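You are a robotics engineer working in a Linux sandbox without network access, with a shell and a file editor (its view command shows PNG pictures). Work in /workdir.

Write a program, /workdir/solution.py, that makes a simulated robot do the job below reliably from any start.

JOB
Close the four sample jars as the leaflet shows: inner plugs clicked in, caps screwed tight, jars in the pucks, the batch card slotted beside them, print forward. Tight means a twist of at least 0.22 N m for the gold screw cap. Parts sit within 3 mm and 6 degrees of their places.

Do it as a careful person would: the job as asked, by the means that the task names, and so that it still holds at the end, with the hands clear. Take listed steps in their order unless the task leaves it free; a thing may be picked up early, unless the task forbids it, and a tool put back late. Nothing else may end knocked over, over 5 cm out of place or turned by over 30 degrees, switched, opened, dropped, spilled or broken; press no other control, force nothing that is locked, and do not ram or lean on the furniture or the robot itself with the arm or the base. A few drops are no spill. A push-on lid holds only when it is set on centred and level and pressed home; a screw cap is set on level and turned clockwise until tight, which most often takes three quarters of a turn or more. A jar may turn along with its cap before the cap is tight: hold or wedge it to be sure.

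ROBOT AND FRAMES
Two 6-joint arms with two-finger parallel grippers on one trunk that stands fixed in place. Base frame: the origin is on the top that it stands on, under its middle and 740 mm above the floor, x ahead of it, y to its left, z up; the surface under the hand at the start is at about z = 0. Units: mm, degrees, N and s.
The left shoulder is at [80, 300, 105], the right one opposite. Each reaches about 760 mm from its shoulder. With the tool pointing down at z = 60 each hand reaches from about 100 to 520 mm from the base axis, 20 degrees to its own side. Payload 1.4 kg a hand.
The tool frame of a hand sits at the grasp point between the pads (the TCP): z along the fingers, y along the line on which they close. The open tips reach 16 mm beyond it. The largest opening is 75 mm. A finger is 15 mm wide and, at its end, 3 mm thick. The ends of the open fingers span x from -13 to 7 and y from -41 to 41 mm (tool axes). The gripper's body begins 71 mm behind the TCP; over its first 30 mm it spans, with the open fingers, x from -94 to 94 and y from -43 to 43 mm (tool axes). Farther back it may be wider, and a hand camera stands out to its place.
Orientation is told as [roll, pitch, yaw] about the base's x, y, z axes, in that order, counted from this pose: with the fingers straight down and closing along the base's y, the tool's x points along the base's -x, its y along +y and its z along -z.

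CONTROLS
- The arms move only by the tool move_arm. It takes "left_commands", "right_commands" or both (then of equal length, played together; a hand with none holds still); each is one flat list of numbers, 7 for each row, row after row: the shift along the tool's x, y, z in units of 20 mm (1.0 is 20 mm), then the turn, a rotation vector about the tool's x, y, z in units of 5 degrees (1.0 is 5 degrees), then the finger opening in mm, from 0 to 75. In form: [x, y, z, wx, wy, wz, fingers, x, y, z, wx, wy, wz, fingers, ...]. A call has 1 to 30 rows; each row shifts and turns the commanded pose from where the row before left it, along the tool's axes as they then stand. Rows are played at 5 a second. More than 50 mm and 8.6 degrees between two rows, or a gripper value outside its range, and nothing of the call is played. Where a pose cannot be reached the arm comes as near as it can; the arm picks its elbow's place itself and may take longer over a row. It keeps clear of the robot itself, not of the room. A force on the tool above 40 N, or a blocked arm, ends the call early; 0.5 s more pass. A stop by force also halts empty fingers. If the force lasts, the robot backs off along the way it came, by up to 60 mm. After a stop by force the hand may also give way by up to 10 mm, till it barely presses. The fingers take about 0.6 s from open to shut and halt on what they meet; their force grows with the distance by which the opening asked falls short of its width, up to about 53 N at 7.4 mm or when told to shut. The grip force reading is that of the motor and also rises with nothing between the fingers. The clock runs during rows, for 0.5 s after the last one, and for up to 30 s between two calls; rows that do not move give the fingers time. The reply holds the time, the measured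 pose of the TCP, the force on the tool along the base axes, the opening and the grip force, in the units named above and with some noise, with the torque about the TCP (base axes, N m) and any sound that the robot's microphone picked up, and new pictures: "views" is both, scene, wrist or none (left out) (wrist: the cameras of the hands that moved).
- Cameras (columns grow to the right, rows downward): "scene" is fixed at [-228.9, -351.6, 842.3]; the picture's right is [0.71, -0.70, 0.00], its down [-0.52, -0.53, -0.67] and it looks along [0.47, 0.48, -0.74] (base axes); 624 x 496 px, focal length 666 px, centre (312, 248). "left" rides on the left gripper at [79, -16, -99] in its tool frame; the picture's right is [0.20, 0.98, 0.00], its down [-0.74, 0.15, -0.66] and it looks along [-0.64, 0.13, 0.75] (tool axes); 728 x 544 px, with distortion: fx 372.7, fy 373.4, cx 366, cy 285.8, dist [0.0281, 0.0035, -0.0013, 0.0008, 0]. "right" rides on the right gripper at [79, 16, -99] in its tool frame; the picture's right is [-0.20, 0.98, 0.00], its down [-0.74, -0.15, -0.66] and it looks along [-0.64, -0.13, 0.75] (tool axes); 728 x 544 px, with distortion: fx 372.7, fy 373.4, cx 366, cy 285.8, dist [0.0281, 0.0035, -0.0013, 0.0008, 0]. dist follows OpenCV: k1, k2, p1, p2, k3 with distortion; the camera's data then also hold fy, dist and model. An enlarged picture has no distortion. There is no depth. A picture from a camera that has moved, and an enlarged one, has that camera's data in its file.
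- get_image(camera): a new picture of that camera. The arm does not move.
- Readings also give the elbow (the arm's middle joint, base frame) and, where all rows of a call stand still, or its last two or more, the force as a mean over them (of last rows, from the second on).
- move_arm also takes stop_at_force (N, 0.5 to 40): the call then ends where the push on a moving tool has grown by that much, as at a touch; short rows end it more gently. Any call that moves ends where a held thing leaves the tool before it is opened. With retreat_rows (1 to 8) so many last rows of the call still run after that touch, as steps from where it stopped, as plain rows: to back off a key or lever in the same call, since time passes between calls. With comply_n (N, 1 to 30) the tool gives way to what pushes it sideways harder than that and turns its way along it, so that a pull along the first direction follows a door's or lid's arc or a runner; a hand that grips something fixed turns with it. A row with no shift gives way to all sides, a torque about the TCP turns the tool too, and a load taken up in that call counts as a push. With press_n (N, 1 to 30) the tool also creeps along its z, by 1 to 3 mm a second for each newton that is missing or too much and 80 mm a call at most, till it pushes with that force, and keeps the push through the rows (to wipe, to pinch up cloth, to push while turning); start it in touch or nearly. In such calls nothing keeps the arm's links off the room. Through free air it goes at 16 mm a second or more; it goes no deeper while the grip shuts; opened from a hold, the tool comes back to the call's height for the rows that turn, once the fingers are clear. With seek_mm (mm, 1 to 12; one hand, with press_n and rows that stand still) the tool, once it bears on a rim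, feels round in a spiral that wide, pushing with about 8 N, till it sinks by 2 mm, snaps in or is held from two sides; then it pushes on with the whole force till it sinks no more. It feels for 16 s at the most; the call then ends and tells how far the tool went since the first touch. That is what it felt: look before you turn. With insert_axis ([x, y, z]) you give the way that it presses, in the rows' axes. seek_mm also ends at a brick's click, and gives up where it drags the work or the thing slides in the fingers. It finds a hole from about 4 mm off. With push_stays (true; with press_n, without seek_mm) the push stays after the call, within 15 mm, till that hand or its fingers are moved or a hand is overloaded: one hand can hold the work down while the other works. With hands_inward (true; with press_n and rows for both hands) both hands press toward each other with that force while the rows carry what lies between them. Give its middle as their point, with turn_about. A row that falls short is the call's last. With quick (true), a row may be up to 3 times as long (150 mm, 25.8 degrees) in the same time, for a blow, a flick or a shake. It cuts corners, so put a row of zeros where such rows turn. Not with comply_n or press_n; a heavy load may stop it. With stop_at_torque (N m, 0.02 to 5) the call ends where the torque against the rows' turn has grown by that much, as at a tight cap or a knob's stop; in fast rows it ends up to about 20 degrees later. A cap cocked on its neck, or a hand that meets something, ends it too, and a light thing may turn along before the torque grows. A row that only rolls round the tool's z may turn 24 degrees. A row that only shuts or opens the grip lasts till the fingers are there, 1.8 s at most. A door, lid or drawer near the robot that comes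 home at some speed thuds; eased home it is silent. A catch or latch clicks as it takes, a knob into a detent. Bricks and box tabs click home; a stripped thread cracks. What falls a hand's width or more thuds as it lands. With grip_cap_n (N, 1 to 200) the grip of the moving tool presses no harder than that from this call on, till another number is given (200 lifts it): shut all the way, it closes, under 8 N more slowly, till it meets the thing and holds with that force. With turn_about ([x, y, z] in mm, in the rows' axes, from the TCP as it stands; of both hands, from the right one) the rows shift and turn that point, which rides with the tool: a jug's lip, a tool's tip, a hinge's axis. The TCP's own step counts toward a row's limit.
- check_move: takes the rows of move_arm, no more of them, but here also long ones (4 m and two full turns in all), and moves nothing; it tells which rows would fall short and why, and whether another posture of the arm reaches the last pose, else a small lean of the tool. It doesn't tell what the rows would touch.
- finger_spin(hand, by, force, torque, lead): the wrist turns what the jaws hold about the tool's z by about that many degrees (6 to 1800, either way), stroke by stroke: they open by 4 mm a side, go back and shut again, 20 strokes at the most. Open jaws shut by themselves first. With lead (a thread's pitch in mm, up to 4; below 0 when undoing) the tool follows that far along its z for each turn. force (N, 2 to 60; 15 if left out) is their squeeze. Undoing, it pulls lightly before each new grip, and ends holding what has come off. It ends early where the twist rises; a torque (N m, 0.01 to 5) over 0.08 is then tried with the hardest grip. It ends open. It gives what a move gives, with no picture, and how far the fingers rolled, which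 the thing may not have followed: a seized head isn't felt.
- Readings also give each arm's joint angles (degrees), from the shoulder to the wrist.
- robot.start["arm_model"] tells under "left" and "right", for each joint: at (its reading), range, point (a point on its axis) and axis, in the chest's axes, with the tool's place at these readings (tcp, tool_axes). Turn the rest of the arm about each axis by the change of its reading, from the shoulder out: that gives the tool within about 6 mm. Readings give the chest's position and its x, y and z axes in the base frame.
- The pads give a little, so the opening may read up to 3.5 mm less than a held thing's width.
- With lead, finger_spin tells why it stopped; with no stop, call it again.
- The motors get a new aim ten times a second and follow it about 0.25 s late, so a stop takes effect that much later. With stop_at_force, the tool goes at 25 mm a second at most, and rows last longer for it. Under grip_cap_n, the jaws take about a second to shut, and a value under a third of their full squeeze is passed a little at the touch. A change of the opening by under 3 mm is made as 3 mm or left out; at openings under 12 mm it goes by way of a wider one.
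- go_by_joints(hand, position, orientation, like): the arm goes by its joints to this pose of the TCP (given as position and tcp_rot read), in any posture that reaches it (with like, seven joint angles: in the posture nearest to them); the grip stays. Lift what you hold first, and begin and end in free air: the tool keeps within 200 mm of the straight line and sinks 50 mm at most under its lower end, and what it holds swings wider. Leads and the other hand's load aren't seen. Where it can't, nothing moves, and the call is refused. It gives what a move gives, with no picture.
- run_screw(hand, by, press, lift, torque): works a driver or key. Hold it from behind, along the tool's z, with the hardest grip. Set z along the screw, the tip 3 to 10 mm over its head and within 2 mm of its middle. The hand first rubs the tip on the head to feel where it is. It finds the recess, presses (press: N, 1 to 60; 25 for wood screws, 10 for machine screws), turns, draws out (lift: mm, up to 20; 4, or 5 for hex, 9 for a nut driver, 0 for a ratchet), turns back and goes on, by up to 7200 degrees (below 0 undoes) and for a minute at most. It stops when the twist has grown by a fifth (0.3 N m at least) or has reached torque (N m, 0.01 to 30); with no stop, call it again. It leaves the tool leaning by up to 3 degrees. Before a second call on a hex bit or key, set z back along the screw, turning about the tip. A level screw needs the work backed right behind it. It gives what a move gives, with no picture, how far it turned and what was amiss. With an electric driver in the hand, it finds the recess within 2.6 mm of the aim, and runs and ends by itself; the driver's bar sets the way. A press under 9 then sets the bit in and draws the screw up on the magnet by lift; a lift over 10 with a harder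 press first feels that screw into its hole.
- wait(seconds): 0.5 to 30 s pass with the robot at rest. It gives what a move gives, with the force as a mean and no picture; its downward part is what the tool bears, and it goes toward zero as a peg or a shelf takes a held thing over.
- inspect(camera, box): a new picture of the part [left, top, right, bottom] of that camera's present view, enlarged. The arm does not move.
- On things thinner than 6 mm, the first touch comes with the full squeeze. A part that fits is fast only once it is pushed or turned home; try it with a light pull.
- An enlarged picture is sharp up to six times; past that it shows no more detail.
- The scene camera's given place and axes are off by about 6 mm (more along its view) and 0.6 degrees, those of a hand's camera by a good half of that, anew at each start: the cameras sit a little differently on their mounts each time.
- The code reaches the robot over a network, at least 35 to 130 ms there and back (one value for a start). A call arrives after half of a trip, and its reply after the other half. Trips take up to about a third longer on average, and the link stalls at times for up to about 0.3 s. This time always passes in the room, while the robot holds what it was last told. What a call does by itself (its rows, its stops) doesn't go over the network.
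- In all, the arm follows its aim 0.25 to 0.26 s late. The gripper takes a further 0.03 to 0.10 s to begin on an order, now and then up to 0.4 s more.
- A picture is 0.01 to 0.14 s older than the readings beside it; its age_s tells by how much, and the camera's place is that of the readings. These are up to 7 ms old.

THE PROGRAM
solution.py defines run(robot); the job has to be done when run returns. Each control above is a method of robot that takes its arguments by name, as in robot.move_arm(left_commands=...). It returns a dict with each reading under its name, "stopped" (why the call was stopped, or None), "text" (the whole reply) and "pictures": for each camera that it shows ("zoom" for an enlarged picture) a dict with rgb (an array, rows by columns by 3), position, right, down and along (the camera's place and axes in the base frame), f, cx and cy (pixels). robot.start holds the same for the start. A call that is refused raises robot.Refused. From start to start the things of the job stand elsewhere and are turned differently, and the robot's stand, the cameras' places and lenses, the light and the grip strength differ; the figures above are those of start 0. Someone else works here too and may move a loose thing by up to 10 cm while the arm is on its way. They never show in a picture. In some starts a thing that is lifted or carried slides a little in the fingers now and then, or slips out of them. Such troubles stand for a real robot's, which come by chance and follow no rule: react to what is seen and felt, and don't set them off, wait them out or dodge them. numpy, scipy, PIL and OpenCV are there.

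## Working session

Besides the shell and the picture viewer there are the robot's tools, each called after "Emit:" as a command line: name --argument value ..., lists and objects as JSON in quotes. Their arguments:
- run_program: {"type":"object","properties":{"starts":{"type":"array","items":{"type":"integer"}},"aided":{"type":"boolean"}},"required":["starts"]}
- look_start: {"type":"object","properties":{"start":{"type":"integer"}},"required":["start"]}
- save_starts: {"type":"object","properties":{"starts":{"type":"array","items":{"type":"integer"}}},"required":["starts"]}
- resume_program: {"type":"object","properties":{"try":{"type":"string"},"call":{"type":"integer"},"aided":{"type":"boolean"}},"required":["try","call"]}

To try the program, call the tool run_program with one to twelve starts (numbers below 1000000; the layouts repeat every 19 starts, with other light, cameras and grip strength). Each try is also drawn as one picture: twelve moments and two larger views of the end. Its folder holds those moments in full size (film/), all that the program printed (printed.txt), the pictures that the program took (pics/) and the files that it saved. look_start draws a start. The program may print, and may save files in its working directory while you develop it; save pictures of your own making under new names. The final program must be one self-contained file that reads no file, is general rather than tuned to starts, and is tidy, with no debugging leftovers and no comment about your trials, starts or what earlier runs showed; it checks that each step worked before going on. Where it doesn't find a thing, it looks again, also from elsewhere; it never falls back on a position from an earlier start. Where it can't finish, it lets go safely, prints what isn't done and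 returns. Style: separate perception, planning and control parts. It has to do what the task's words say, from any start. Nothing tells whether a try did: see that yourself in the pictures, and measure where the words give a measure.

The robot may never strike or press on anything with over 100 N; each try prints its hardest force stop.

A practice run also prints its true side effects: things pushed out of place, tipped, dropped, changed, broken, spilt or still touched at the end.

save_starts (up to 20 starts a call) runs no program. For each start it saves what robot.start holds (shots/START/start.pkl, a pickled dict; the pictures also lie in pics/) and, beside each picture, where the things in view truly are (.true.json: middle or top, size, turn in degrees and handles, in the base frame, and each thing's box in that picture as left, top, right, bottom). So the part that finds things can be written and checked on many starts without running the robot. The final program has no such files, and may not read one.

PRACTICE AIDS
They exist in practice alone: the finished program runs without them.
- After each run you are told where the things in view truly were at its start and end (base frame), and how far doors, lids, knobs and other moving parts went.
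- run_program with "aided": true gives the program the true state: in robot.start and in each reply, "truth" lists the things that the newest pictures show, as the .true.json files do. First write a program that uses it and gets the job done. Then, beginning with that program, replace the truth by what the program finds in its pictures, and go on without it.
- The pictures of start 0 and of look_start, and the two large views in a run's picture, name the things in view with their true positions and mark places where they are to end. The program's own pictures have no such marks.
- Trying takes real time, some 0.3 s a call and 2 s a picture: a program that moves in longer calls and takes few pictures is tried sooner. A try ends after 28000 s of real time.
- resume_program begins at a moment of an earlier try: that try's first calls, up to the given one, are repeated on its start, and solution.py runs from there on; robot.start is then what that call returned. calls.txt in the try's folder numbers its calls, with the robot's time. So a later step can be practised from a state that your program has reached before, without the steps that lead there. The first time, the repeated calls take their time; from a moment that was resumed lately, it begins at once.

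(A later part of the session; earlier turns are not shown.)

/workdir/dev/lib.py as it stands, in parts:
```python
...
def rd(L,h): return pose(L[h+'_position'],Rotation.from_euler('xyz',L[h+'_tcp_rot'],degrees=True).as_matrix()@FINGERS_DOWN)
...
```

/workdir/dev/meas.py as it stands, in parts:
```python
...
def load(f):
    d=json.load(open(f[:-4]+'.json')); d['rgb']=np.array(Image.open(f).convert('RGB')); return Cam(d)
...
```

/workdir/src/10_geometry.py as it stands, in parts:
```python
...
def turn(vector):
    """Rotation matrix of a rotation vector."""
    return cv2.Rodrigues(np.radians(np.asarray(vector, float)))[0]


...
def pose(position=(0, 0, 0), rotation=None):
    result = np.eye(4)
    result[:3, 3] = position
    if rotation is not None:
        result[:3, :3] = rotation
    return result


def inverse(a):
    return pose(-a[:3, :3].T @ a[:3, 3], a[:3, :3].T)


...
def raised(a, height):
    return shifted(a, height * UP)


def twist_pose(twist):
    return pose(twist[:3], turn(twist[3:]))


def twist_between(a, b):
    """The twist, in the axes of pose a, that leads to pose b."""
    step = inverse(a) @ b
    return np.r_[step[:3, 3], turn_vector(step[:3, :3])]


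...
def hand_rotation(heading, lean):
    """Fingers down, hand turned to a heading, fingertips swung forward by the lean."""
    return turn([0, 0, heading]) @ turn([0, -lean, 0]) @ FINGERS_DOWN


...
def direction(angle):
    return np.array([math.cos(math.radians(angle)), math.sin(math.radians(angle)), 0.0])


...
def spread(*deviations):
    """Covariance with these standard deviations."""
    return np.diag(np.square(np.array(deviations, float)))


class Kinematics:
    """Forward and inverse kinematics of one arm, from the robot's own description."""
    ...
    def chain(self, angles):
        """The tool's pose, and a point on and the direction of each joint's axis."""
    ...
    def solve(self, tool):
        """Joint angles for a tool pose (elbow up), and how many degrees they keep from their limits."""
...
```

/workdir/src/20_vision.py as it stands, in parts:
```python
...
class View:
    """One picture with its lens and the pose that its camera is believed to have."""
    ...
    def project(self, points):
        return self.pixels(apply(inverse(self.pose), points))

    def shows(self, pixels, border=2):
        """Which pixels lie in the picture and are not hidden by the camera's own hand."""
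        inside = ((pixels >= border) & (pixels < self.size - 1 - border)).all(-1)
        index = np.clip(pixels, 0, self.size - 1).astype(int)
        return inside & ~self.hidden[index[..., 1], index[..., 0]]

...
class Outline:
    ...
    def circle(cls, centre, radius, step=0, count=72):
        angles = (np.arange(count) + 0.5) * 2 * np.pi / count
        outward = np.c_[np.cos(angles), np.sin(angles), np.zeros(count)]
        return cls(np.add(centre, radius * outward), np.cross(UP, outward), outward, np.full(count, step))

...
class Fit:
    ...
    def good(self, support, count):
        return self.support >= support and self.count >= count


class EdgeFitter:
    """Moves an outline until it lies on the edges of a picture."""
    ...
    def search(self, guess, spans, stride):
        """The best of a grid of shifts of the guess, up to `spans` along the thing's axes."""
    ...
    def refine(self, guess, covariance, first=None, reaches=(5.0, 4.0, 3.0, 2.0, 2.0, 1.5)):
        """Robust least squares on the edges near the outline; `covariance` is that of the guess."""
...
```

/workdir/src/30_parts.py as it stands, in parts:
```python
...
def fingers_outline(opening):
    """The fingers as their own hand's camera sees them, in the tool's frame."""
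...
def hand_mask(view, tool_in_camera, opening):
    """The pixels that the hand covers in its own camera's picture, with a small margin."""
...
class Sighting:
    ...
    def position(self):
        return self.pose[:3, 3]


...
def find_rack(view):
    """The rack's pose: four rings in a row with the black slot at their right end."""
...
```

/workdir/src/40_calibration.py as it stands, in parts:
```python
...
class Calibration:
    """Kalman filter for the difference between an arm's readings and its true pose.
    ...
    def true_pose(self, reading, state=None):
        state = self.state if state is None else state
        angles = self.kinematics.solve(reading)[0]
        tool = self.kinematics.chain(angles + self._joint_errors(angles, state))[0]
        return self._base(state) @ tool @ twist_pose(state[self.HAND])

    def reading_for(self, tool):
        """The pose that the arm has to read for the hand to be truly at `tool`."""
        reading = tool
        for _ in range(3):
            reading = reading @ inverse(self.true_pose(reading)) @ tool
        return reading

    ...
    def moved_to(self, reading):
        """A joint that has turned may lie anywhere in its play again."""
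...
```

```bash
cd /workdir && cat dev/lib.py dev/base.py dev/t_find.py dev/t_first.py dev/mont.py; cat solution.py | tail -80
```

```text
import glob,pickle,json,sys,time
sys.path.insert(0,'/workdir/dev')
for _f in sorted(glob.glob('/workdir/src/*.py')): exec(compile(open(_f).read(),_f,'exec'))
from mont import mont
from PIL import Image
def loadpic(f):
    d=json.load(open(f[:-4]+'.json')); d['rgb']=np.array(Image.open(f).convert('RGB')); return d
def rd(L,h): return pose(L[h+'_position'],Rotation.from_euler('xyz',L[h+'_tcp_rot'],degrees=True).as_matrix()@FINGERS_DOWN)
def dots(view,pix,k=1,im=None,col=(255,0,0),gain=1):
    if im is None: im=cv2.resize(np.clip(view.rgb*float(gain),0,255).astype(np.uint8),None,fx=k,fy=k,interpolation=cv2.INTER_CUBIC)
    for u,v in (np.reshape(pix,(-1,2))+.5)*k-.5:
        if abs(u)<5e3 and abs(v)<5e3: cv2.circle(im,(int(u*16),int(v*16)),12,col,-1,cv2.LINE_AA,4)
    return im
def rays(view,uv):
    K=np.array([[view.focal[0],0,view.centre[0]],[0,view.focal[1],view.centre[1]],[0,0,1]])
    n=cv2.undistortPoints(np.array(uv,float).reshape(-1,1,2),K,view.distortion)[:,0]
    return np.c_[n,np.ones(len(n))]
np.set_printoptions(precision=2,suppress=True,linewidth=170)
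import numpy as np, cv2, pickle
from scipy.spatial.transform import Rotation as Rot
DOWN=np.diag([-1.,1,-1])
def rpy2R(rpy): return Rot.from_euler('xyz',rpy,degrees=True).as_matrix()@DOWN
def R2rpy(R): return Rot.from_matrix(R@DOWN.T).as_euler('xyz',degrees=True)
def rv(R): return np.degrees(Rot.from_matrix(R).as_rotvec())
def RV(v): return Rot.from_rotvec(np.radians(v)).as_matrix()
def rows_to(p0,R0,p1,R1,w,step=30,ang=7,n=None):
    d=np.linalg.norm(p1-p0); r=rv(R0.T@R1)
    n=n or int(max(1,np.ceil(d/step),np.ceil(np.linalg.norm(r)/ang)))
    out=[];R=R0.copy()
    for i in range(n):
        out.append(list(R.T@(p1-p0)/n/20)+list(r/n/5)+[w]); R=R@RV(r/n)
    return out
class A:
    def __init__(s,robot,h,log):
        s.r=robot;s.h=h;s.last=robot.start;s.p=s.pos();s.R=s.rot();s.w=75;s.log=log
    def pos(s): return np.array(s.last[s.h+'_position'])
    def rot(s): return rpy2R(s.last[s.h+'_tcp_rot'])
    def play(s,rows,tag='',**k):
        for i in range(0,len(rows),30):
            s.last=s.r.move_arm(**{s.h+'_commands':[float(x) for r in rows[i:i+30] for x in r]},**k)
        s.note(tag)
        return s.last
    def note(s,tag):
        L=s.last;h=s.h
        print(tag,'t',L['t'],'pos',L[h+'_position'],'rot',L[h+'_tcp_rot'],'err',np.round(s.pos()-s.p,1),np.round(rv(s.rot()@s.R.T),1),'F',L[h+'_force'],'T',L[h+'_ft_torque'],'w',L[h+'_width'],L[h+'_finger_force'],'q',L[h+'_joint angles'],L['stopped'] or '')
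        s.log.append((tag,h,s.p.copy(),s.R.copy(),L))
    def go(s,p,rpy=None,tag='',step=30,n=None,hold=0,**k):
        p=np.array(p,float);R=s.R if rpy is None else rpy2R(rpy)
        rows=rows_to(s.p,s.R,p,R,s.w,step,n=n)+[[0]*6+[s.w]]*hold;s.p=p;s.R=R
        return s.play(rows,tag,**k)
exec(open('dev/lib.py').read())
cam=sys.argv[1]
for s in range(19):
    st=pickle.load(open(f'shots/{s}/start.pkl','rb')); v=View(st['pictures'][cam]); T=json.load(open(f'shots/{s}/pics/000_{cam}.true.json'))['things']
    t0=time.time(); out=f'{s:2d} '
    if cam=='scene':
        r=find_rack(v); out+='rack '+(f'{r.position[:2].round()} {bearing(r.pose[:3,0]):.1f} {r.support:.2f}' if r else 'none')
    for k,n in((JAR,'sample jar'),(PLUG,'white inner plug'),(CAP,'gold screw cap')):
        tr=[t for t in T if t['name']==n]; F=find_round_parts(v,k,WORK_AREA)
        d=[min(gap(f.position,t['centre']) for t in tr) for f in F]
        out+=f' | {k.name} {sum("box" in t for t in tr)}: '+' '.join(f'{x:.0f}/{f.support:.2f}' for x,f in zip(d,F))
    c=find_card(v,WORK_AREA); t=[t for t in T if t['name']=='batch card'][0]
    out+=f" | card {'box' in t} "+(f'{gap(c.position,t["centre"]):.0f} {wrapped(bearing(c.pose[:3,0])-t["yaw"]-90):.0f} {c.support:.2f}' if c else 'none')
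    print(out,f'{time.time()-t0:.1f}s')
exec(open('dev/lib.py').read())
ims=[]
for s in range(19):
    st=pickle.load(open(f'shots/{s}/start.pkl','rb')); h='left'
    if s==14: continue
    v=View(st['pictures'][h]); R=rd(st,h); T=inverse(v.told_pose)@R; o=fingers_outline(st[h+'_width']); F=EdgeFitter(v,lambda e:o)
    f=F.refine(T,spread(4,4,4,.3,.3,.3),first=F.search(T,(9,9,9),1.0)); v.hidden=hand_mask(v,f.in_camera,st[h+'_width']); v.pose=R@inverse(f.in_camera)
    Tr=json.load(open(f'shots/{s}/pics/000_{h}.true.json'))['things']
    im=v.rgb.copy(); im[v.hidden]=im[v.hidden]//2+np.array([60,0,60],np.uint8)
    for t in Tr:
        k={'sample jar':JAR,'white inner plug':PLUG,'gold screw cap':CAP}.get(t['name'])
        if k: P=pose([*t['centre'][:2],t['foot_top_z'][0]]); dots(v,v.project(apply(P,k.outline(v.pose[:3,3]-P[:3,3]).points)),im=im)
    ims.append(im)
mont(ims[:15],'v/a.png',5,.52)
import sys
from PIL import Image, ImageDraw
def mont(files, out, cols=3, scale=1.0, labels=None):
    ims=[Image.open(f).convert('RGB') if isinstance(f,str) else (Image.fromarray(f) if not isinstance(f,Image.Image) else f) for f in files]
    w=int(max(i.width for i in ims)*scale); h=int(max(i.height for i in ims)*scale)
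    rows=(len(ims)+cols-1)//cols
    M=Image.new('RGB',(w*cols,h*rows))
    for k,i in enumerate(ims):
        i=i.resize((int(i.width*scale),int(i.height*scale)),Image.LANCZOS)
        d=ImageDraw.Draw(i); 
        lab=labels[k] if labels else (files[k][-30:] if isinstance(files[k],str) else str(k))
        d.text((3,3),lab,fill=(255,0,0))
        M.paste(i,((k%cols)*w,(k//cols)*h))
    M.save(out)
if __name__=='__main__':
    mont(sys.argv[4:],sys.argv[1],int(sys.argv[2]),float(sys.argv[3]))
import numpy as np, cv2, pickle
from scipy.spatial.transform import Rotation as Rot
DOWN=np.diag([-1.,1,-1])
def rpy2R(rpy): return Rot.from_euler('xyz',rpy,degrees=True).as_matrix()@DOWN
def R2rpy(R): return Rot.from_matrix(R@DOWN.T).as_euler('xyz',degrees=True)
def rv(R): return np.degrees(Rot.from_matrix(R).as_rotvec())
def RV(v): return Rot.from_rotvec(np.radians(v)).as_matrix()
def rows_to(p0,R0,p1,R1,w,step=30,ang=7,n=None):
    d=np.linalg.norm(p1-p0); r=rv(R0.T@R1)
    n=n or int(max(1,np.ceil(d/step),np.ceil(np.linalg.norm(r)/ang)))
    out=[];R=R0.copy()
    for i in range(n):
        out.append(list(R.T@(p1-p0)/n/20)+list(r/n/5)+[w]); R=R@RV(r/n)
    return out
class A:
    def __init__(s,robot,h,log):
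        s.r=robot;s.h=h;s.last=robot.start;s.p=s.pos();s.R=s.rot();s.w=75;s.log=log
    def pos(s): return np.array(s.last[s.h+'_position'])
    def rot(s): return rpy2R(s.last[s.h+'_tcp_rot'])
    def play(s,rows,tag='',**k):
        for i in range(0,len(rows),30):
            s.last=s.r.move_arm(**{s.h+'_commands':[float(x) for r in rows[i:i+30] for x in r]},**k)
        s.note(tag)
        return s.last
    def note(s,tag):
        L=s.last;h=s.h
        print(tag,'t',L['t'],'pos',L[h+'_position'],'rot',L[h+'_tcp_rot'],'err',np.round(s.pos()-s.p,1),np.round(rv(s.rot()@s.R.T),1),'F',L[h+'_force'],'T',L[h+'_ft_torque'],'w',L[h+'_width'],L[h+'_finger_force'],'q',L[h+'_joint angles'],L['stopped'] or '')
        s.log.append((tag,h,s.p.copy(),s.R.copy(),L))
    def go(s,p,rpy=None,tag='',step=30,n=None,hold=0,**k):
        p=np.array(p,float);R=s.R if rpy is None else rpy2R(rpy)
        rows=rows_to(s.p,s.R,p,R,s.w,step,n=n)+[[0]*6+[s.w]]*hold;s.p=p;s.R=R
        return s.play(rows,tag,**k)
def run(robot):
    log=[]
    L=A(robot,'left',log);R=A(robot,'right',log)
    def zoom(cam,pic,P,half=60):
        d=np.array(P)-pic['position']; z=d@pic['along']
        u=pic['cx']+pic['f']*(d@pic['right'])/z; v=pic['cy']+pic['f']*(d@pic['down'])/z
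        h=half*pic['f']/z;H,W=pic['rgb'].shape[:2]
        box=[int(max(0,u-h*1.33)),int(max(0,v-h)),int(min(W,u+h*1.33)),int(min(H,v+h))]
        r=robot.inspect(camera=cam,box=box); log.append(('zoom',cam,None,None,dict(R.last,pictures=r['pictures'])))
    L.go([250,450,130],[0,0,30])
    L.go([250,160,170],[0,-12,-30])
    L.go([280,80,170],[0,-48,-90],views='wrist')
    R.go([280,-100,150],[0,-5,0],views='wrist')
    R.go([290,-10,130],[0,0,0],views='wrist')
    for w,yaw in ((75,0),(8,0),(8,80),(30,80),(0,0)):
        R.w=w
        R.go([290,-10,130],[0,0,yaw],hold=5,views='wrist')
        pic=robot.get_image(camera='left')['pictures']['left']
        zoom('left',pic,R.pos()+[0,0,10],45)
    pickle.dump(log,open('log.pkl','wb'))
```

View /workdir/start0/pics/000_scene.png

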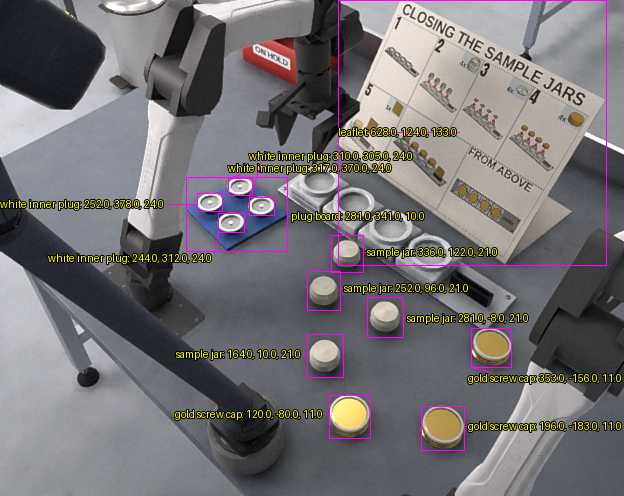

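```bash
cd /workdir && python3 - <<'E'
exec(open('dev/lib.py').read())
for s in range(19):
    T=json.load(open(f'shots/{s}/pics/000_scene.true.json'))['things']
    st=pickle.load(open(f'shots/{s}/start.pkl','rb')); v=View(st['pictures']['scene']); r=find_rack(v)
    f=lambda n:' '.join('(%.0f,%.0f)'%tuple(t['centre'][:2]) for t in T if t['name']==n)
    print(s,'rack',r.position[:2].round(),'J',f('sample jar'),'B',f('plug board'),'C',f('gold screw cap'),'card',f('batch card'),[round(t['yaw']) for t in T if t['name']=='batch card'])
print(json.dumps(T[:3]))
print(st['arm_model']['left'])
print(st['text'])
E
cat runs/005_start14/printed.txt | head -40; ls runs/005_start14 runs/005_start14/pics
```

```text
0 rack [406. 145.] J (252,96) (336,122) (164,10) (281,-8) B (281,341) C (120,-80) (196,-183) (353,-156) (384,-259) card (479,-231) [-121]
1 rack [426. 340.] J (251,345) (338,294) (239,227) (326,185) B (248,521) C (137,192) (135,-6) (237,78) (352,27) card (495,-6) [-113]
2 rack [437.  51.] J (216,106) (311,50) (167,-12) (277,-41) B (230,233) C (132,-141) (165,-323) (315,-196) (214,-207) card (516,-274) [-67]
3 rack [405.  54.] J (204,78) (308,48) (178,-29) (273,-57) B (282,257) C (229,-149) (319,-149) (294,-266) card (426,-315) [-83]
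4 rack [410.  57.] J (255,-38) (337,15) (219,68) (342,-109) B (259,226) C (181,-172) (197,-296) (296,-205) (372,-314) card (475,-299) [-67]
5 rack [423. 298.] J (201,360) (342,305) (224,206) (301,146) B (262,489) C (216,55) (222,-83) (330,38) (314,-104) card (500,-28) [-115]
6 rack [421. 349.] J (197,430) (347,325) (167,280) (302,211) B (316,575) C (123,176) (213,-1) (229,133) (312,20) card (429,-45) [-80]
7 rack [423. 311.] J (259,249) (338,312) (207,338) (333,142) B (283,498) C (106,86) (203,49) (310,51) (266,-69) card (437,-64) [-100]
8 rack [388. 170.] J (121,81) (240,110) (112,-8) (226,-71) B (225,304) C (75,-136) (151,-327) (228,-165) (237,-312) card (384,-273) [-69]
9 rack [423. 292.] J (220,300) (327,321) (125,178) (231,213) B (289,515) C (174,66) (95,42) (301,87) (214,-87) card (454,-53) [-55]
10 rack [394. 136.] J (191,123) (273,122) (152,19) (328,0) B (282,374) C (187,-81) (190,-241) (288,-92) (320,-239) card (434,-208) [-64]
11 rack [401.  62.] J (216,39) (326,70) (209,-69) (307,-28) B (300,274) C (251,-208) (249,-378) (313,-110) (348,-290) card (453,-309) [-126]
12 rack [439. 145.] J (305,202) (325,110) (170,30) (285,5) B (233,340) C (119,-160) (234,-152) (328,-131) (339,-244) card (537,-208) [-75]
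13 rack [433. 158.] J (295,91) (303,207) (119,110) (296,-7) B (298,357) C (182,-62) (126,-173) (276,-86) (222,-180) card (450,-233) [-112]
14 rack [431. 286.] J (234,332) (292,241) (178,173) (316,138) B (286,478) C (222,88) (116,77) (352,-3) (216,-100) card (514,-51) [-92]
15 rack [412.  43.] J (245,99) (169,66) B (287,276) C (178,-104) (265,-375) (280,-182) (378,-315) card (481,-341) [-74]
16 rack [413.  46.] J (217,106) (300,65) (204,-22) (321,-49) B (225,231) C (209,-203) (175,-313) (435,-311) card (537,-290) [-97]
17 rack [413. 147.] J (164,140) (290,93) (123,49) (304,11) B (256,295) C (214,-149) (104,-108) (341,-107) (336,-193) card (459,-244) [-112]
18 rack [413. 128.] J (138,125) (303,139) (175,34) (310,-22) B (274,309) C (221,-106) (452,-190) (386,-310) card (541,-206) [-96]
[{"name": "sample jar", "centre": [138.0, 125.0, 21.0], "size": [54.0, 54.0, 41.0], "yaw": -34.0, "tilt": 0, "foot_top_z": [0.0, 41.0], "box": [230, 309, 258, 341]}, {"name": "sample jar", "centre": [303.0, 139.0, 21.0], "size": [54.0, 54.0, 41.0], "yaw": 59.0, "tilt": 0, "foot_top_z": [0.0, 41.0], "box": [288, 275, 314, 303]}, {"name": "sample jar", "centre": [175.0, 34.0, 21.0], "size": [54.0, 54.0, 41.0], "yaw": 61.0, "tilt": 0, "foot_top_z": [0.0, 41.0], "box": [275, 322, 304, 352]}]
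{'at': [0.37, 25.79, 0.0, 74.69, 80.55, 89.96, 0.42], 'range': [[-148.0, 173.0], [-88.0, 118.0], [0.0, 0.0], [2.0, 175.0], [-88.0, 88.0], [2.0, 178.0], [-118.0, 118.0]], 'point': [[60.0, 300.0, -40.9], [80.0, 299.8, 0.0], [80.0, 299.8, 0.0], [194.9, 299.1, 237.7], [446.7, 297.5, 252.1], [484.8, 297.2, 177.4], [444.7, 297.5, 142.9]], 'axis': [[0.0, 0.0, -1.0], [0.0065, 1.0, 0.0], [0.0, 0.0, 0.0], [0.0065, 1.0, 0.0], [0.0065, 1.0, 0.0], [0.9998, -0.0065, -0.0182], [0.0182, 0.0005, 0.9998]], 'slides': [False, False, False, False, False, False, False], 'tcp': [398.3, 297.4, 12.7], 'tool_axes': [[-0.9998, -0.0008, 0.0182], [-0.0008, 1.0, -0.0005], [-0.0182, -0.0005, -0.9998]]}
t: 0.0
left_position: [398.3, 297.5, 117.6]
left_tcp_rot: [0.0, 1.0, 0.0]
left_force: [0.6, -0.4, 0.9]
left_ft_torque: [0.03, 0.01, 0.0]
left_width: 75.1
left_finger_force: 0.0
left_joint angles: [0.4, 25.8, 0.0, 74.7, 80.6, 90.0, 0.4]
left_elbow: [194.8, 298.9, 343.0]
right_position: [398.3, -297.3, 120.2]
right_tcp_rot: [0.3, 1.6, 0.7]
right_force: [0.2, 0.4, -0.8]
right_ft_torque: [0.01, -0.04, 0.0]
right_width: 75.1
right_finger_force: 0.0
right_joint angles: [0.4, 26.4, 0.0, 73.3, 81.9, 89.7, -0.3]
right_elbow: [198.1, -299.0, 341.0]
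chest position: [-0.1, 0.1, 105.0]
chest axes: [[1.0, 0.0, 0.0], [0.0, 1.0, 0.0], [0.0, 0.0, 1.0]]
 t 2.1 pos [251.1, 451.4, 128.5] rot [0.1, 0.0, 30.3] err [ 1.1  1.4 -1.5] [0.1 0.1 0.3] F [2.7, 2.5, 1.3] T [0.04, 0.03, -0.02] w 75.0 0.1 q [-37.1, 3.3, 0.0, 100.5, 76.2, 90.1, -6.8] 
 t 4.6 pos [250.0, 161.6, 169.9] rot [-0.3, -11.9, -30.0] err [ 0.   1.6 -0.1] [-0.2  0.2 -0.1] F [-2.4, 1.2, -1.0] T [0.03, -0.01, 0.03] w 75.0 0.1 q [35.7, -8.5, 0.0, 101.3, 75.4, 90.9, 5.5] 
 t 7.2 pos [279.5, 81.6, 170.6] rot [0.2, -48.1, -90.1] err [-0.5  1.6  0.6] [-0.1 -0.1  0. ] F [0.0, -0.9, 0.7] T [0.07, 0.01, 0.08] w 75.0 0.0 q [29.5, -12.1, 0.0, 112.2, 51.0, 49.8, -49.7] 
 t 9.3 pos [278.8, -98.7, 148.6] rot [0.0, -4.6, 0.2] err [-1.2  1.3 -1.4] [-0.   0.4  0.2] F [1.3, 0.6, 0.4] T [0.02, 0.03, -0.01] w 75.0 0.1 q [38.9, 9.8, 0.0, 87.9, 78.7, 92.9, 38.6] 
 t 10.7 pos [290.4, -10.2, 130.2] rot [-0.2, -0.2, 0.1] err [ 0.4 -0.2  0.2] [-0.2 -0.2  0.1] F [-2.4, -4.0, -1.4] T [0.01, -0.03, 0.03] w 75.0 0.0 q [46.7, 29.4, 0.0, 66.2, 84.4, 90.2, 46.5] 
 t 12.5 pos [290.7, -10.1, 130.3] rot [-0.1, -0.2, 0.1] err [ 0.7 -0.1  0.3] [-0.1 -0.2  0.1] F [-0.9, -1.4, -1.5] T [-0.02, -0.03, 0.01] w 75.0 0.0 q [46.7, 29.4, 0.0, 66.2, 84.3, 90.3, 46.5] 
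 t 14.8 pos [290.5, -10.1, 131.1] rot [-0.2, -0.2, 0.2] err [ 0.5 -0.1  1.1] [-0.2 -0.2  0.2] F [-1.2, -1.1, -1.7] T [0.05, -0.01, -0.02] w 8.9 0.1 q [46.7, 29.5, 0.0, 65.9, 84.6, 90.3, 46.5] 
 t 16.3 pos [291.0, -9.8, 131.2] rot [-0.2, -0.2, 23.3] err [1.  0.2 1.2] [  0.   -0.3 -56.7] F [1.4, 1.6, 1.3] T [0.01, 0.02, -0.09] w 8.9 0.0 q [48.7, 32.3, 0.0, 61.6, 86.0, 90.3, 25.4] 
 t 18.4 pos [290.8, -9.2, 129.6] rot [-0.3, -0.1, 23.6] err [ 0.8  0.8 -0.4] [ -0.1  -0.3 -56.4] F [0.2, 0.8, 0.1] T [-0.03, -0.02, -0.04] w 29.8 0.1 q [48.8, 32.6, 0.0, 61.5, 86.0, 90.3, 25.2] 
 t 22.4 pos [290.7, -9.0, 128.6] rot [-0.1, -0.3, -56.0] err [ 0.7  1.  -1.4] [ -0.2  -0.2 -56. ] F [-0.2, 1.2, 1.0] T [-0.01, 0.0, 0.04] w 0.0 38.7 q [45.0, 19.8, 0.0, 80.4, 80.0, 90.3, 101.0] 
runs/005_start14:
calls.txt
film
film.png
log.pkl
pics
printed.txt
solution.py

runs/005_start14/pics:
000_left.json
000_left.png
000_right.json
000_right.png
000_scene.json
000_scene.png
003_left.json
003_left.png
005_right.json
005_right.png
006_right.json
006_right.png
007_right.json
007_right.png
009_left.json
009_left.png
010_zoom.json
010_zoom.png
011_right.json
011_right.png
012_left.json
012_left.png
013_zoom.json
013_zoom.png
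014_right.json
014_right.png
015_left.json
015_left.png
016_zoom.json
016_zoom.png
017_right.json
017_right.png
019_left.json
019_left.png
020_zoom.json
020_zoom.png
021_right.json
021_right.png
022_left.json
022_left.png
023_zoom.json
023_zoom.png
```

```bash
cd /workdir && cat > build.sh <<'E'
#!/bin/sh
# usage: sh build.sh [extra files appended for experiments]
cd /workdir && cat src/*.py "$@" > solution.py && python3 -c "import ast;ast.parse(open('solution.py').read())" && wc -l solution.py
E
cat > dev/cover.py <<'E'
exec(open('dev/lib.py').read())
st=pickle.load(open('shots/0/start.pkl','rb'))
K={h:Kinematics(st,h) for h in('left','right')}
k=K['left']
for z in (150,200,250,300):
    print('z',z,[ (r,next((l for l in range(-30,60) if k.solve(pose([60+r,300,z],hand_rotation(0,l)))[1]>4),None)) for r in (80,120,160,200,250,300,350)])
E
python3 dev/cover.py
```

```text
z 150 [(80, 21), (120, 5), (160, -1), (200, -3), (250, -2), (300, 0), (350, 4)]
z 200 [(80, 38), (120, 24), (160, 16), (200, 12), (250, 10), (300, 11), (350, 13)]
z 250 [(80, None), (120, 38), (160, 30), (200, 25), (250, 22), (300, 22), (350, 23)]
z 300 [(80, None), (120, 48), (160, 41), (200, 36), (250, 33), (300, 32), (350, 33)]
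```

```bash
cd /workdir && cat > dev/cover.py <<'E'
exec(open('dev/lib.py').read())
st=pickle.load(open('shots/0/start.pkl','rb'))
K={h:Kinematics(st,h) for h in('left','right')}
S={'left':[(35,250,230,22),(-5,250,230,22),(-45,250,230,22),(-80,230,200,14),(-60,180,150,1),(0,180,150,1)],'right':[(75,230,200,14),(40,250,230,22),(0,250,230,22),(70,180,150,1),(10,180,150,1),(-35,230,200,14)]}
G=np.stack(np.meshgrid(np.arange(-50,700,2.),np.arange(-600,800,2.),[20.],indexing='ij'),-1)[:,:,0]
cnt=np.zeros(G.shape[:2])
for h in S:
    v=View(st['pictures'][h]); T=inverse(v.told_pose)@rd(st,h); v.hidden=hand_mask(v,T,75)
    for b,r,z,l in S[h]:
        P=pose(K[h].base+r*direction(b)+z*UP,hand_rotation(b,l)); print(h,b,K[h].solve(P)[1])
        v.pose=P@inverse(T); d=G-v.pose[:3,3]
        ok=v.shows(v.project(G))&(np.linalg.norm(d,axis=2)<520)&(-d[...,2]>0.5*np.linalg.norm(d,axis=2))
        cnt+=cv2.erode(ok.astype(np.uint8),cv2.getStructuringElement(cv2.MORPH_ELLIPSE,(25,25)))
im=np.dstack([np.minimum(cnt*80,255)]*3).astype(np.uint8)
for s in range(19):
    for t in json.load(open(f'shots/{s}/pics/000_scene.true.json'))['things']:
        c={'sample jar':(0,255,0),'white inner plug':(0,0,255),'gold screw cap':(255,150,0),'batch card':(255,0,0)}.get(t['name'])
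        if c: cv2.circle(im,(int((t['centre'][1]+600)/2),int((t['centre'][0]+50)/2)),2,c,-1)
for h in K: cv2.circle(im,(int((K[h].base[1]+600)/2),55),255,(255,0,255),1)
Image.fromarray(im[::-1,::-1]).save('v/a.png')
E
python3 dev/cover.py
```

```text
left 35 9.179009381484263
left -5 9.179009381484207
left -45 9.179009381484207
left -80 7.555556031442563
left -60 6.590226139324045
left 0 6.590226139324045
right 75 7.553739193529225
right 40 9.177861987632468
right 0 9.177861987632468
right 70 6.586520264003923
right 10 6.586520264003923
right -35 7.553739193529225
```

View /workdir/v/a.png

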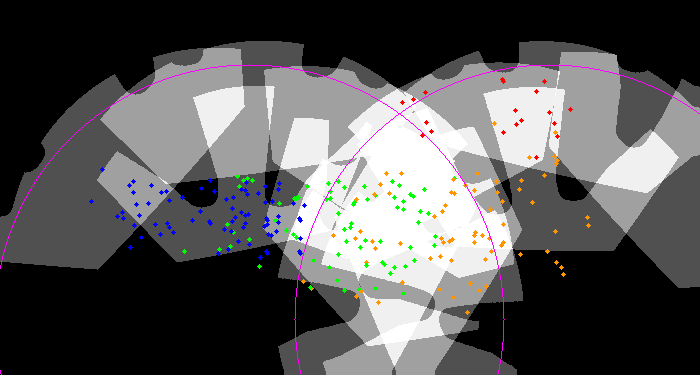

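```bash
cd /workdir && cat > dev/cover.py <<'E'
exec(open('dev/lib.py').read())
st=pickle.load(open('shots/0/start.pkl','rb'))
K={h:Kinematics(st,h) for h in('left','right')}
S=[(20,250,230,0,22),(55,250,230,0,22),(80,200,170,0,8),(45,190,150,0,1),(0,190,150,70,1),(-30,190,150,70,1),(-35,220,190,0,11),(-15,250,230,0,22)]
G=np.stack(np.meshgrid(np.arange(-50,700,2.),np.arange(-600,800,2.),[20.],indexing='ij'),-1)[:,:,0]
cnt=np.zeros(G.shape[:2])
for h in K:
    sg=1 if h=='right' else -1
    v=View(st['pictures'][h]); T=inverse(v.told_pose)@rd(st,h); v.hidden=hand_mask(v,T,75)
    for b,r,z,o,l in S:
        P=pose(K[h].base+r*direction(sg*b)+z*UP,hand_rotation(sg*(b+o),l)); print(h,b,K[h].solve(P)[1])
        v.pose=P@inverse(T); d=G-v.pose[:3,3]
        ok=v.shows(v.project(G))&(np.linalg.norm(d,axis=2)<520)&(-d[...,2]>0.5*np.linalg.norm(d,axis=2))
        cnt+=cv2.erode(ok.astype(np.uint8),cv2.getStructuringElement(cv2.MORPH_ELLIPSE,(25,25)))
im=np.dstack([np.minimum(cnt*80,255)]*3).astype(np.uint8)
for s in range(19):
    for t in json.load(open(f'shots/{s}/pics/000_scene.true.json'))['things']:
        c={'sample jar':(0,255,0),'white inner plug':(0,0,255),'gold screw cap':(255,150,0),'batch card':(255,0,0)}.get(t['name'])
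        if c: cv2.circle(im,(int((t['centre'][1]+600)/2),int((t['centre'][0]+50)/2)),2,c,-1)
for h in K: cv2.circle(im,(int((K[h].base[1]+600)/2),55),255,(255,0,255),1)
Image.fromarray(im[::-1,::-1]).save('v/a.png')
E
python3 dev/cover.py
```

```text
left 20 9.179009381484207
left 55 9.179009381484263
left 80 8.005606530231205
left 45 6.987224656456533
left 0 5.468585059186978
left -30 5.468585059186978
left -35 6.814236373869562
left -15 9.179009381484207
right 20 9.177861987632468
right 55 9.177861987632468
right 80 8.002437669941969
right 45 6.983753013012802
right 0 5.46147520311257
right -30 5.46147520311257
right -35 6.812156828902744
right -15 9.177861987632468
```

View /workdir/v/a.png

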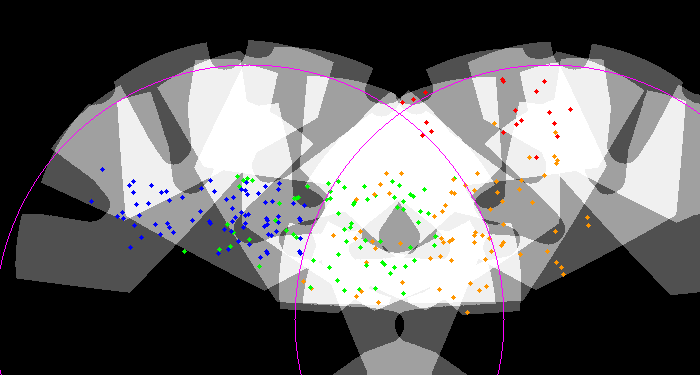

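```bash
cd /workdir && cat > src/70_arm.py <<'E'


# =============================================================================
# Control: one arm
# =============================================================================

class Trouble(Exception):
    """A step did not work out; the message says what was seen or felt."""


class Link:
    """The robot's controls, and the newest readings that came back from them."""

    def __init__(self, robot):
        self.robot, self.latest = robot, robot.start

    def call(self, control, **arguments):
        try:
            reply = getattr(self.robot, control)(**arguments)
        except self.robot.Refused as refusal:
            raise Trouble(f"{control} was refused: {refusal}") from refusal
        if "left_position" in reply:
            self.latest = reply
        return reply


def rows_through(start, waypoints, opening, stride, swing=7.5):
    """Rows of move_arm that lead from one pose through others, in straight lines."""
    rows = []
    for target in waypoints:
        twist = twist_between(start, target)
        count = max(1, math.ceil(np.linalg.norm(twist[:3]) / stride), math.ceil(np.linalg.norm(twist[3:]) / swing))
        for k in range(count):
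            shift = turn(twist[3:] * k / count).T @ twist[:3] / count
            rows.append([*(shift / 20.0), *(twist[3:] / count / 5.0), opening])
        start = target
    return rows


class Arm:
    """Moves one hand to true poses, and takes its camera's pictures."""

    MOST_ROWS = 30

    def __init__(self, link, side):
        self.link, self.side = link, side
        self.kinematics = Kinematics(link.latest, side)
        self.calibration = Calibration(self.kinematics)
        self.aim = self.reading
        self.opening = WIDEST
        self.tool_in_camera = inverse(View(link.latest["pictures"][side]).told_pose) @ self.reading

    # ---- readings

    def value(self, name):
        return self.link.latest[f"{self.side}_{name}"]

    @property
    def reading(self):
        angles = Rotation.from_euler("xyz", self.value("tcp_rot"), degrees=True)
        return pose(self.value("position"), angles.as_matrix() @ FINGERS_DOWN)

    @property
    def tool(self):
        return self.calibration.true_pose(self.reading)

    @property
    def width(self):
        return self.value("width")

    # ---- moves

    def play(self, waypoints, stride=40.0, swing=7.5, rest=0, **options):
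        """Command the readings to pass through these poses; tells whether all rows were played."""
        rows = rows_through(self.aim, waypoints, self.opening, stride, swing) + [[0] * 6 + [self.opening]] * rest
        played = True
        while rows and played:
            flat = [float(number) for row in rows[:self.MOST_ROWS] for number in row]
            reply = self.link.call("move_arm", **{f"{self.side}_commands": flat}, **options)
            played = not reply["stopped"] and "as far as the arm can" not in reply["text"]
            rows = rows[self.MOST_ROWS:]
        self.aim = waypoints[-1] if waypoints else self.aim
        if not played or "press_n" in options:
            self.aim = self.reading
        self.calibration.moved_to(self.reading)
        return played

    def move(self, *tools, **options):
        """Straight lines through true poses."""
        return self.play([self.calibration.reading_for(tool) for tool in tools], **options)

    def settle(self, tool, within=0.4, tries=4):
        """Nudge the aim until friction leaves the hand at the true pose."""
        target = self.calibration.reading_for(tool)
        for _ in range(tries):
            miss = twist_between(self.reading, target)
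            if np.linalg.norm(miss[:3]) < within and np.linalg.norm(miss[3:]) < within:
                return
            self.play([self.aim @ twist_pose(miss)])

    def travel(self, tool, **options):
        if not self.move(*route(self.kinematics, self.tool, tool), **options):
            raise Trouble(f"the {self.side} arm did not get through: {self.link.latest['text'].splitlines()[0]}")

    def set_fingers(self, opening, **options):
        self.opening = opening
        self.play([], rest=2, **options)

    # ---- the hand's camera

    def look(self):
        view = View(self.link.call("get_image", camera=self.side)["pictures"][self.side])
        view.pose = self.tool @ inverse(self.tool_in_camera)
        view.hidden = hand_mask(view, self.tool_in_camera, self.width)
        return view

    def find_fingers(self, view):
        """Learn from a picture of the open fingers how the camera sits on the hand."""
        outline = fingers_outline(self.width)
        fitter = EdgeFitter(view, lambda eye: outline)
        first = fitter.search(self.tool_in_camera, (9, 9, 9), 1.0)
        fit = fitter.refine(self.tool_in_camera, spread(4, 4, 4, 0.3, 0.3, 0.3), first)
        if fit.good(0.6, 60):
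            self.tool_in_camera = fit.in_camera
        return fit.good(0.6, 60)
E
cat > src/60_planning.py <<'E'


# =============================================================================
# Planning
# =============================================================================

WIDEST = 75.0
TRAVEL_HEIGHT = 125.0


def route(kinematics, start, goal, height=TRAVEL_HEIGHT):
    """Poses that lead up to the travel height, across by the joints, and down to the goal."""
    ends = [raised(end, max(0.0, height - end[2, 3])) for end in (start, goal)]
    first, last = (kinematics.solve(end)[0] for end in ends)
    count = max(1, math.ceil(np.abs(last - first).max() / 6.0))
    across = []
    for share in np.arange(1, count) / count:
        tool = kinematics.chain(first + share * (last - first))[0]
        across.append(raised(tool, max(0.0, height - tool[2, 3])))
    return [ends[0]] * bool(ends[0][2, 3] > start[2, 3] + 1) + across + [ends[1]] * bool(ends[1][2, 3] > goal[2, 3] + 1) + [goal]


# Bearing toward the other arm, distance from the base, height, further turn of the hand, lean.
LOOKOUTS = [(20, 250, 230, 0, 22), (55, 250, 230, 0, 22), (80, 200, 170, 0, 8), (45, 190, 150, 0, 1),
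            (0, 190, 150, 70, 1), (-30, 190, 150, 70, 1), (-35, 220, 190, 0, 11), (-15, 250, 230, 0, 22)]
RESTING = (-45, 200, 170, 0, 10)


def lookout_pose(kinematics, lookout):
    inward = -np.sign(kinematics.base[1])
    angle, distance, height, further, lean = lookout
    return pose(kinematics.base + distance * direction(inward * angle) + height * UP,
                hand_rotation(inward * (angle + further), lean))
E
cat > dev/x_survey.py <<'E'


import pickle
def run(robot):
    link = Link(robot); log = []
    arms = [Arm(link, s) for s in ("left", "right")]
    for arm in arms:
        print(arm.side, arm.find_fingers(View(robot.start["pictures"][arm.side])))
    for arm in arms:
        for lk in LOOKOUTS + [RESTING]:
            goal = lookout_pose(arm.kinematics, lk)
            try:
                arm.travel(goal)
            except Trouble as e:
                print(e); print(link.latest["text"])
            if lk is RESTING: continue
            before = link.latest
            r = link.call("get_image", camera=arm.side)
            print(arm.side, lk, link.latest["t"], np.round(twist_between(goal, arm.reading), 1), "left_position" in r, r["pictures"][arm.side].get("age_s"))
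            log.append((arm.side, lk, {k: v for k, v in link.latest.items() if k != "pictures"}, r["pictures"][arm.side], r.get("truth")))
    pickle.dump((robot.start, log), open("log.pkl", "wb"))
E
sh build.sh dev/x_survey.py
```

```text
903 solution.py
```

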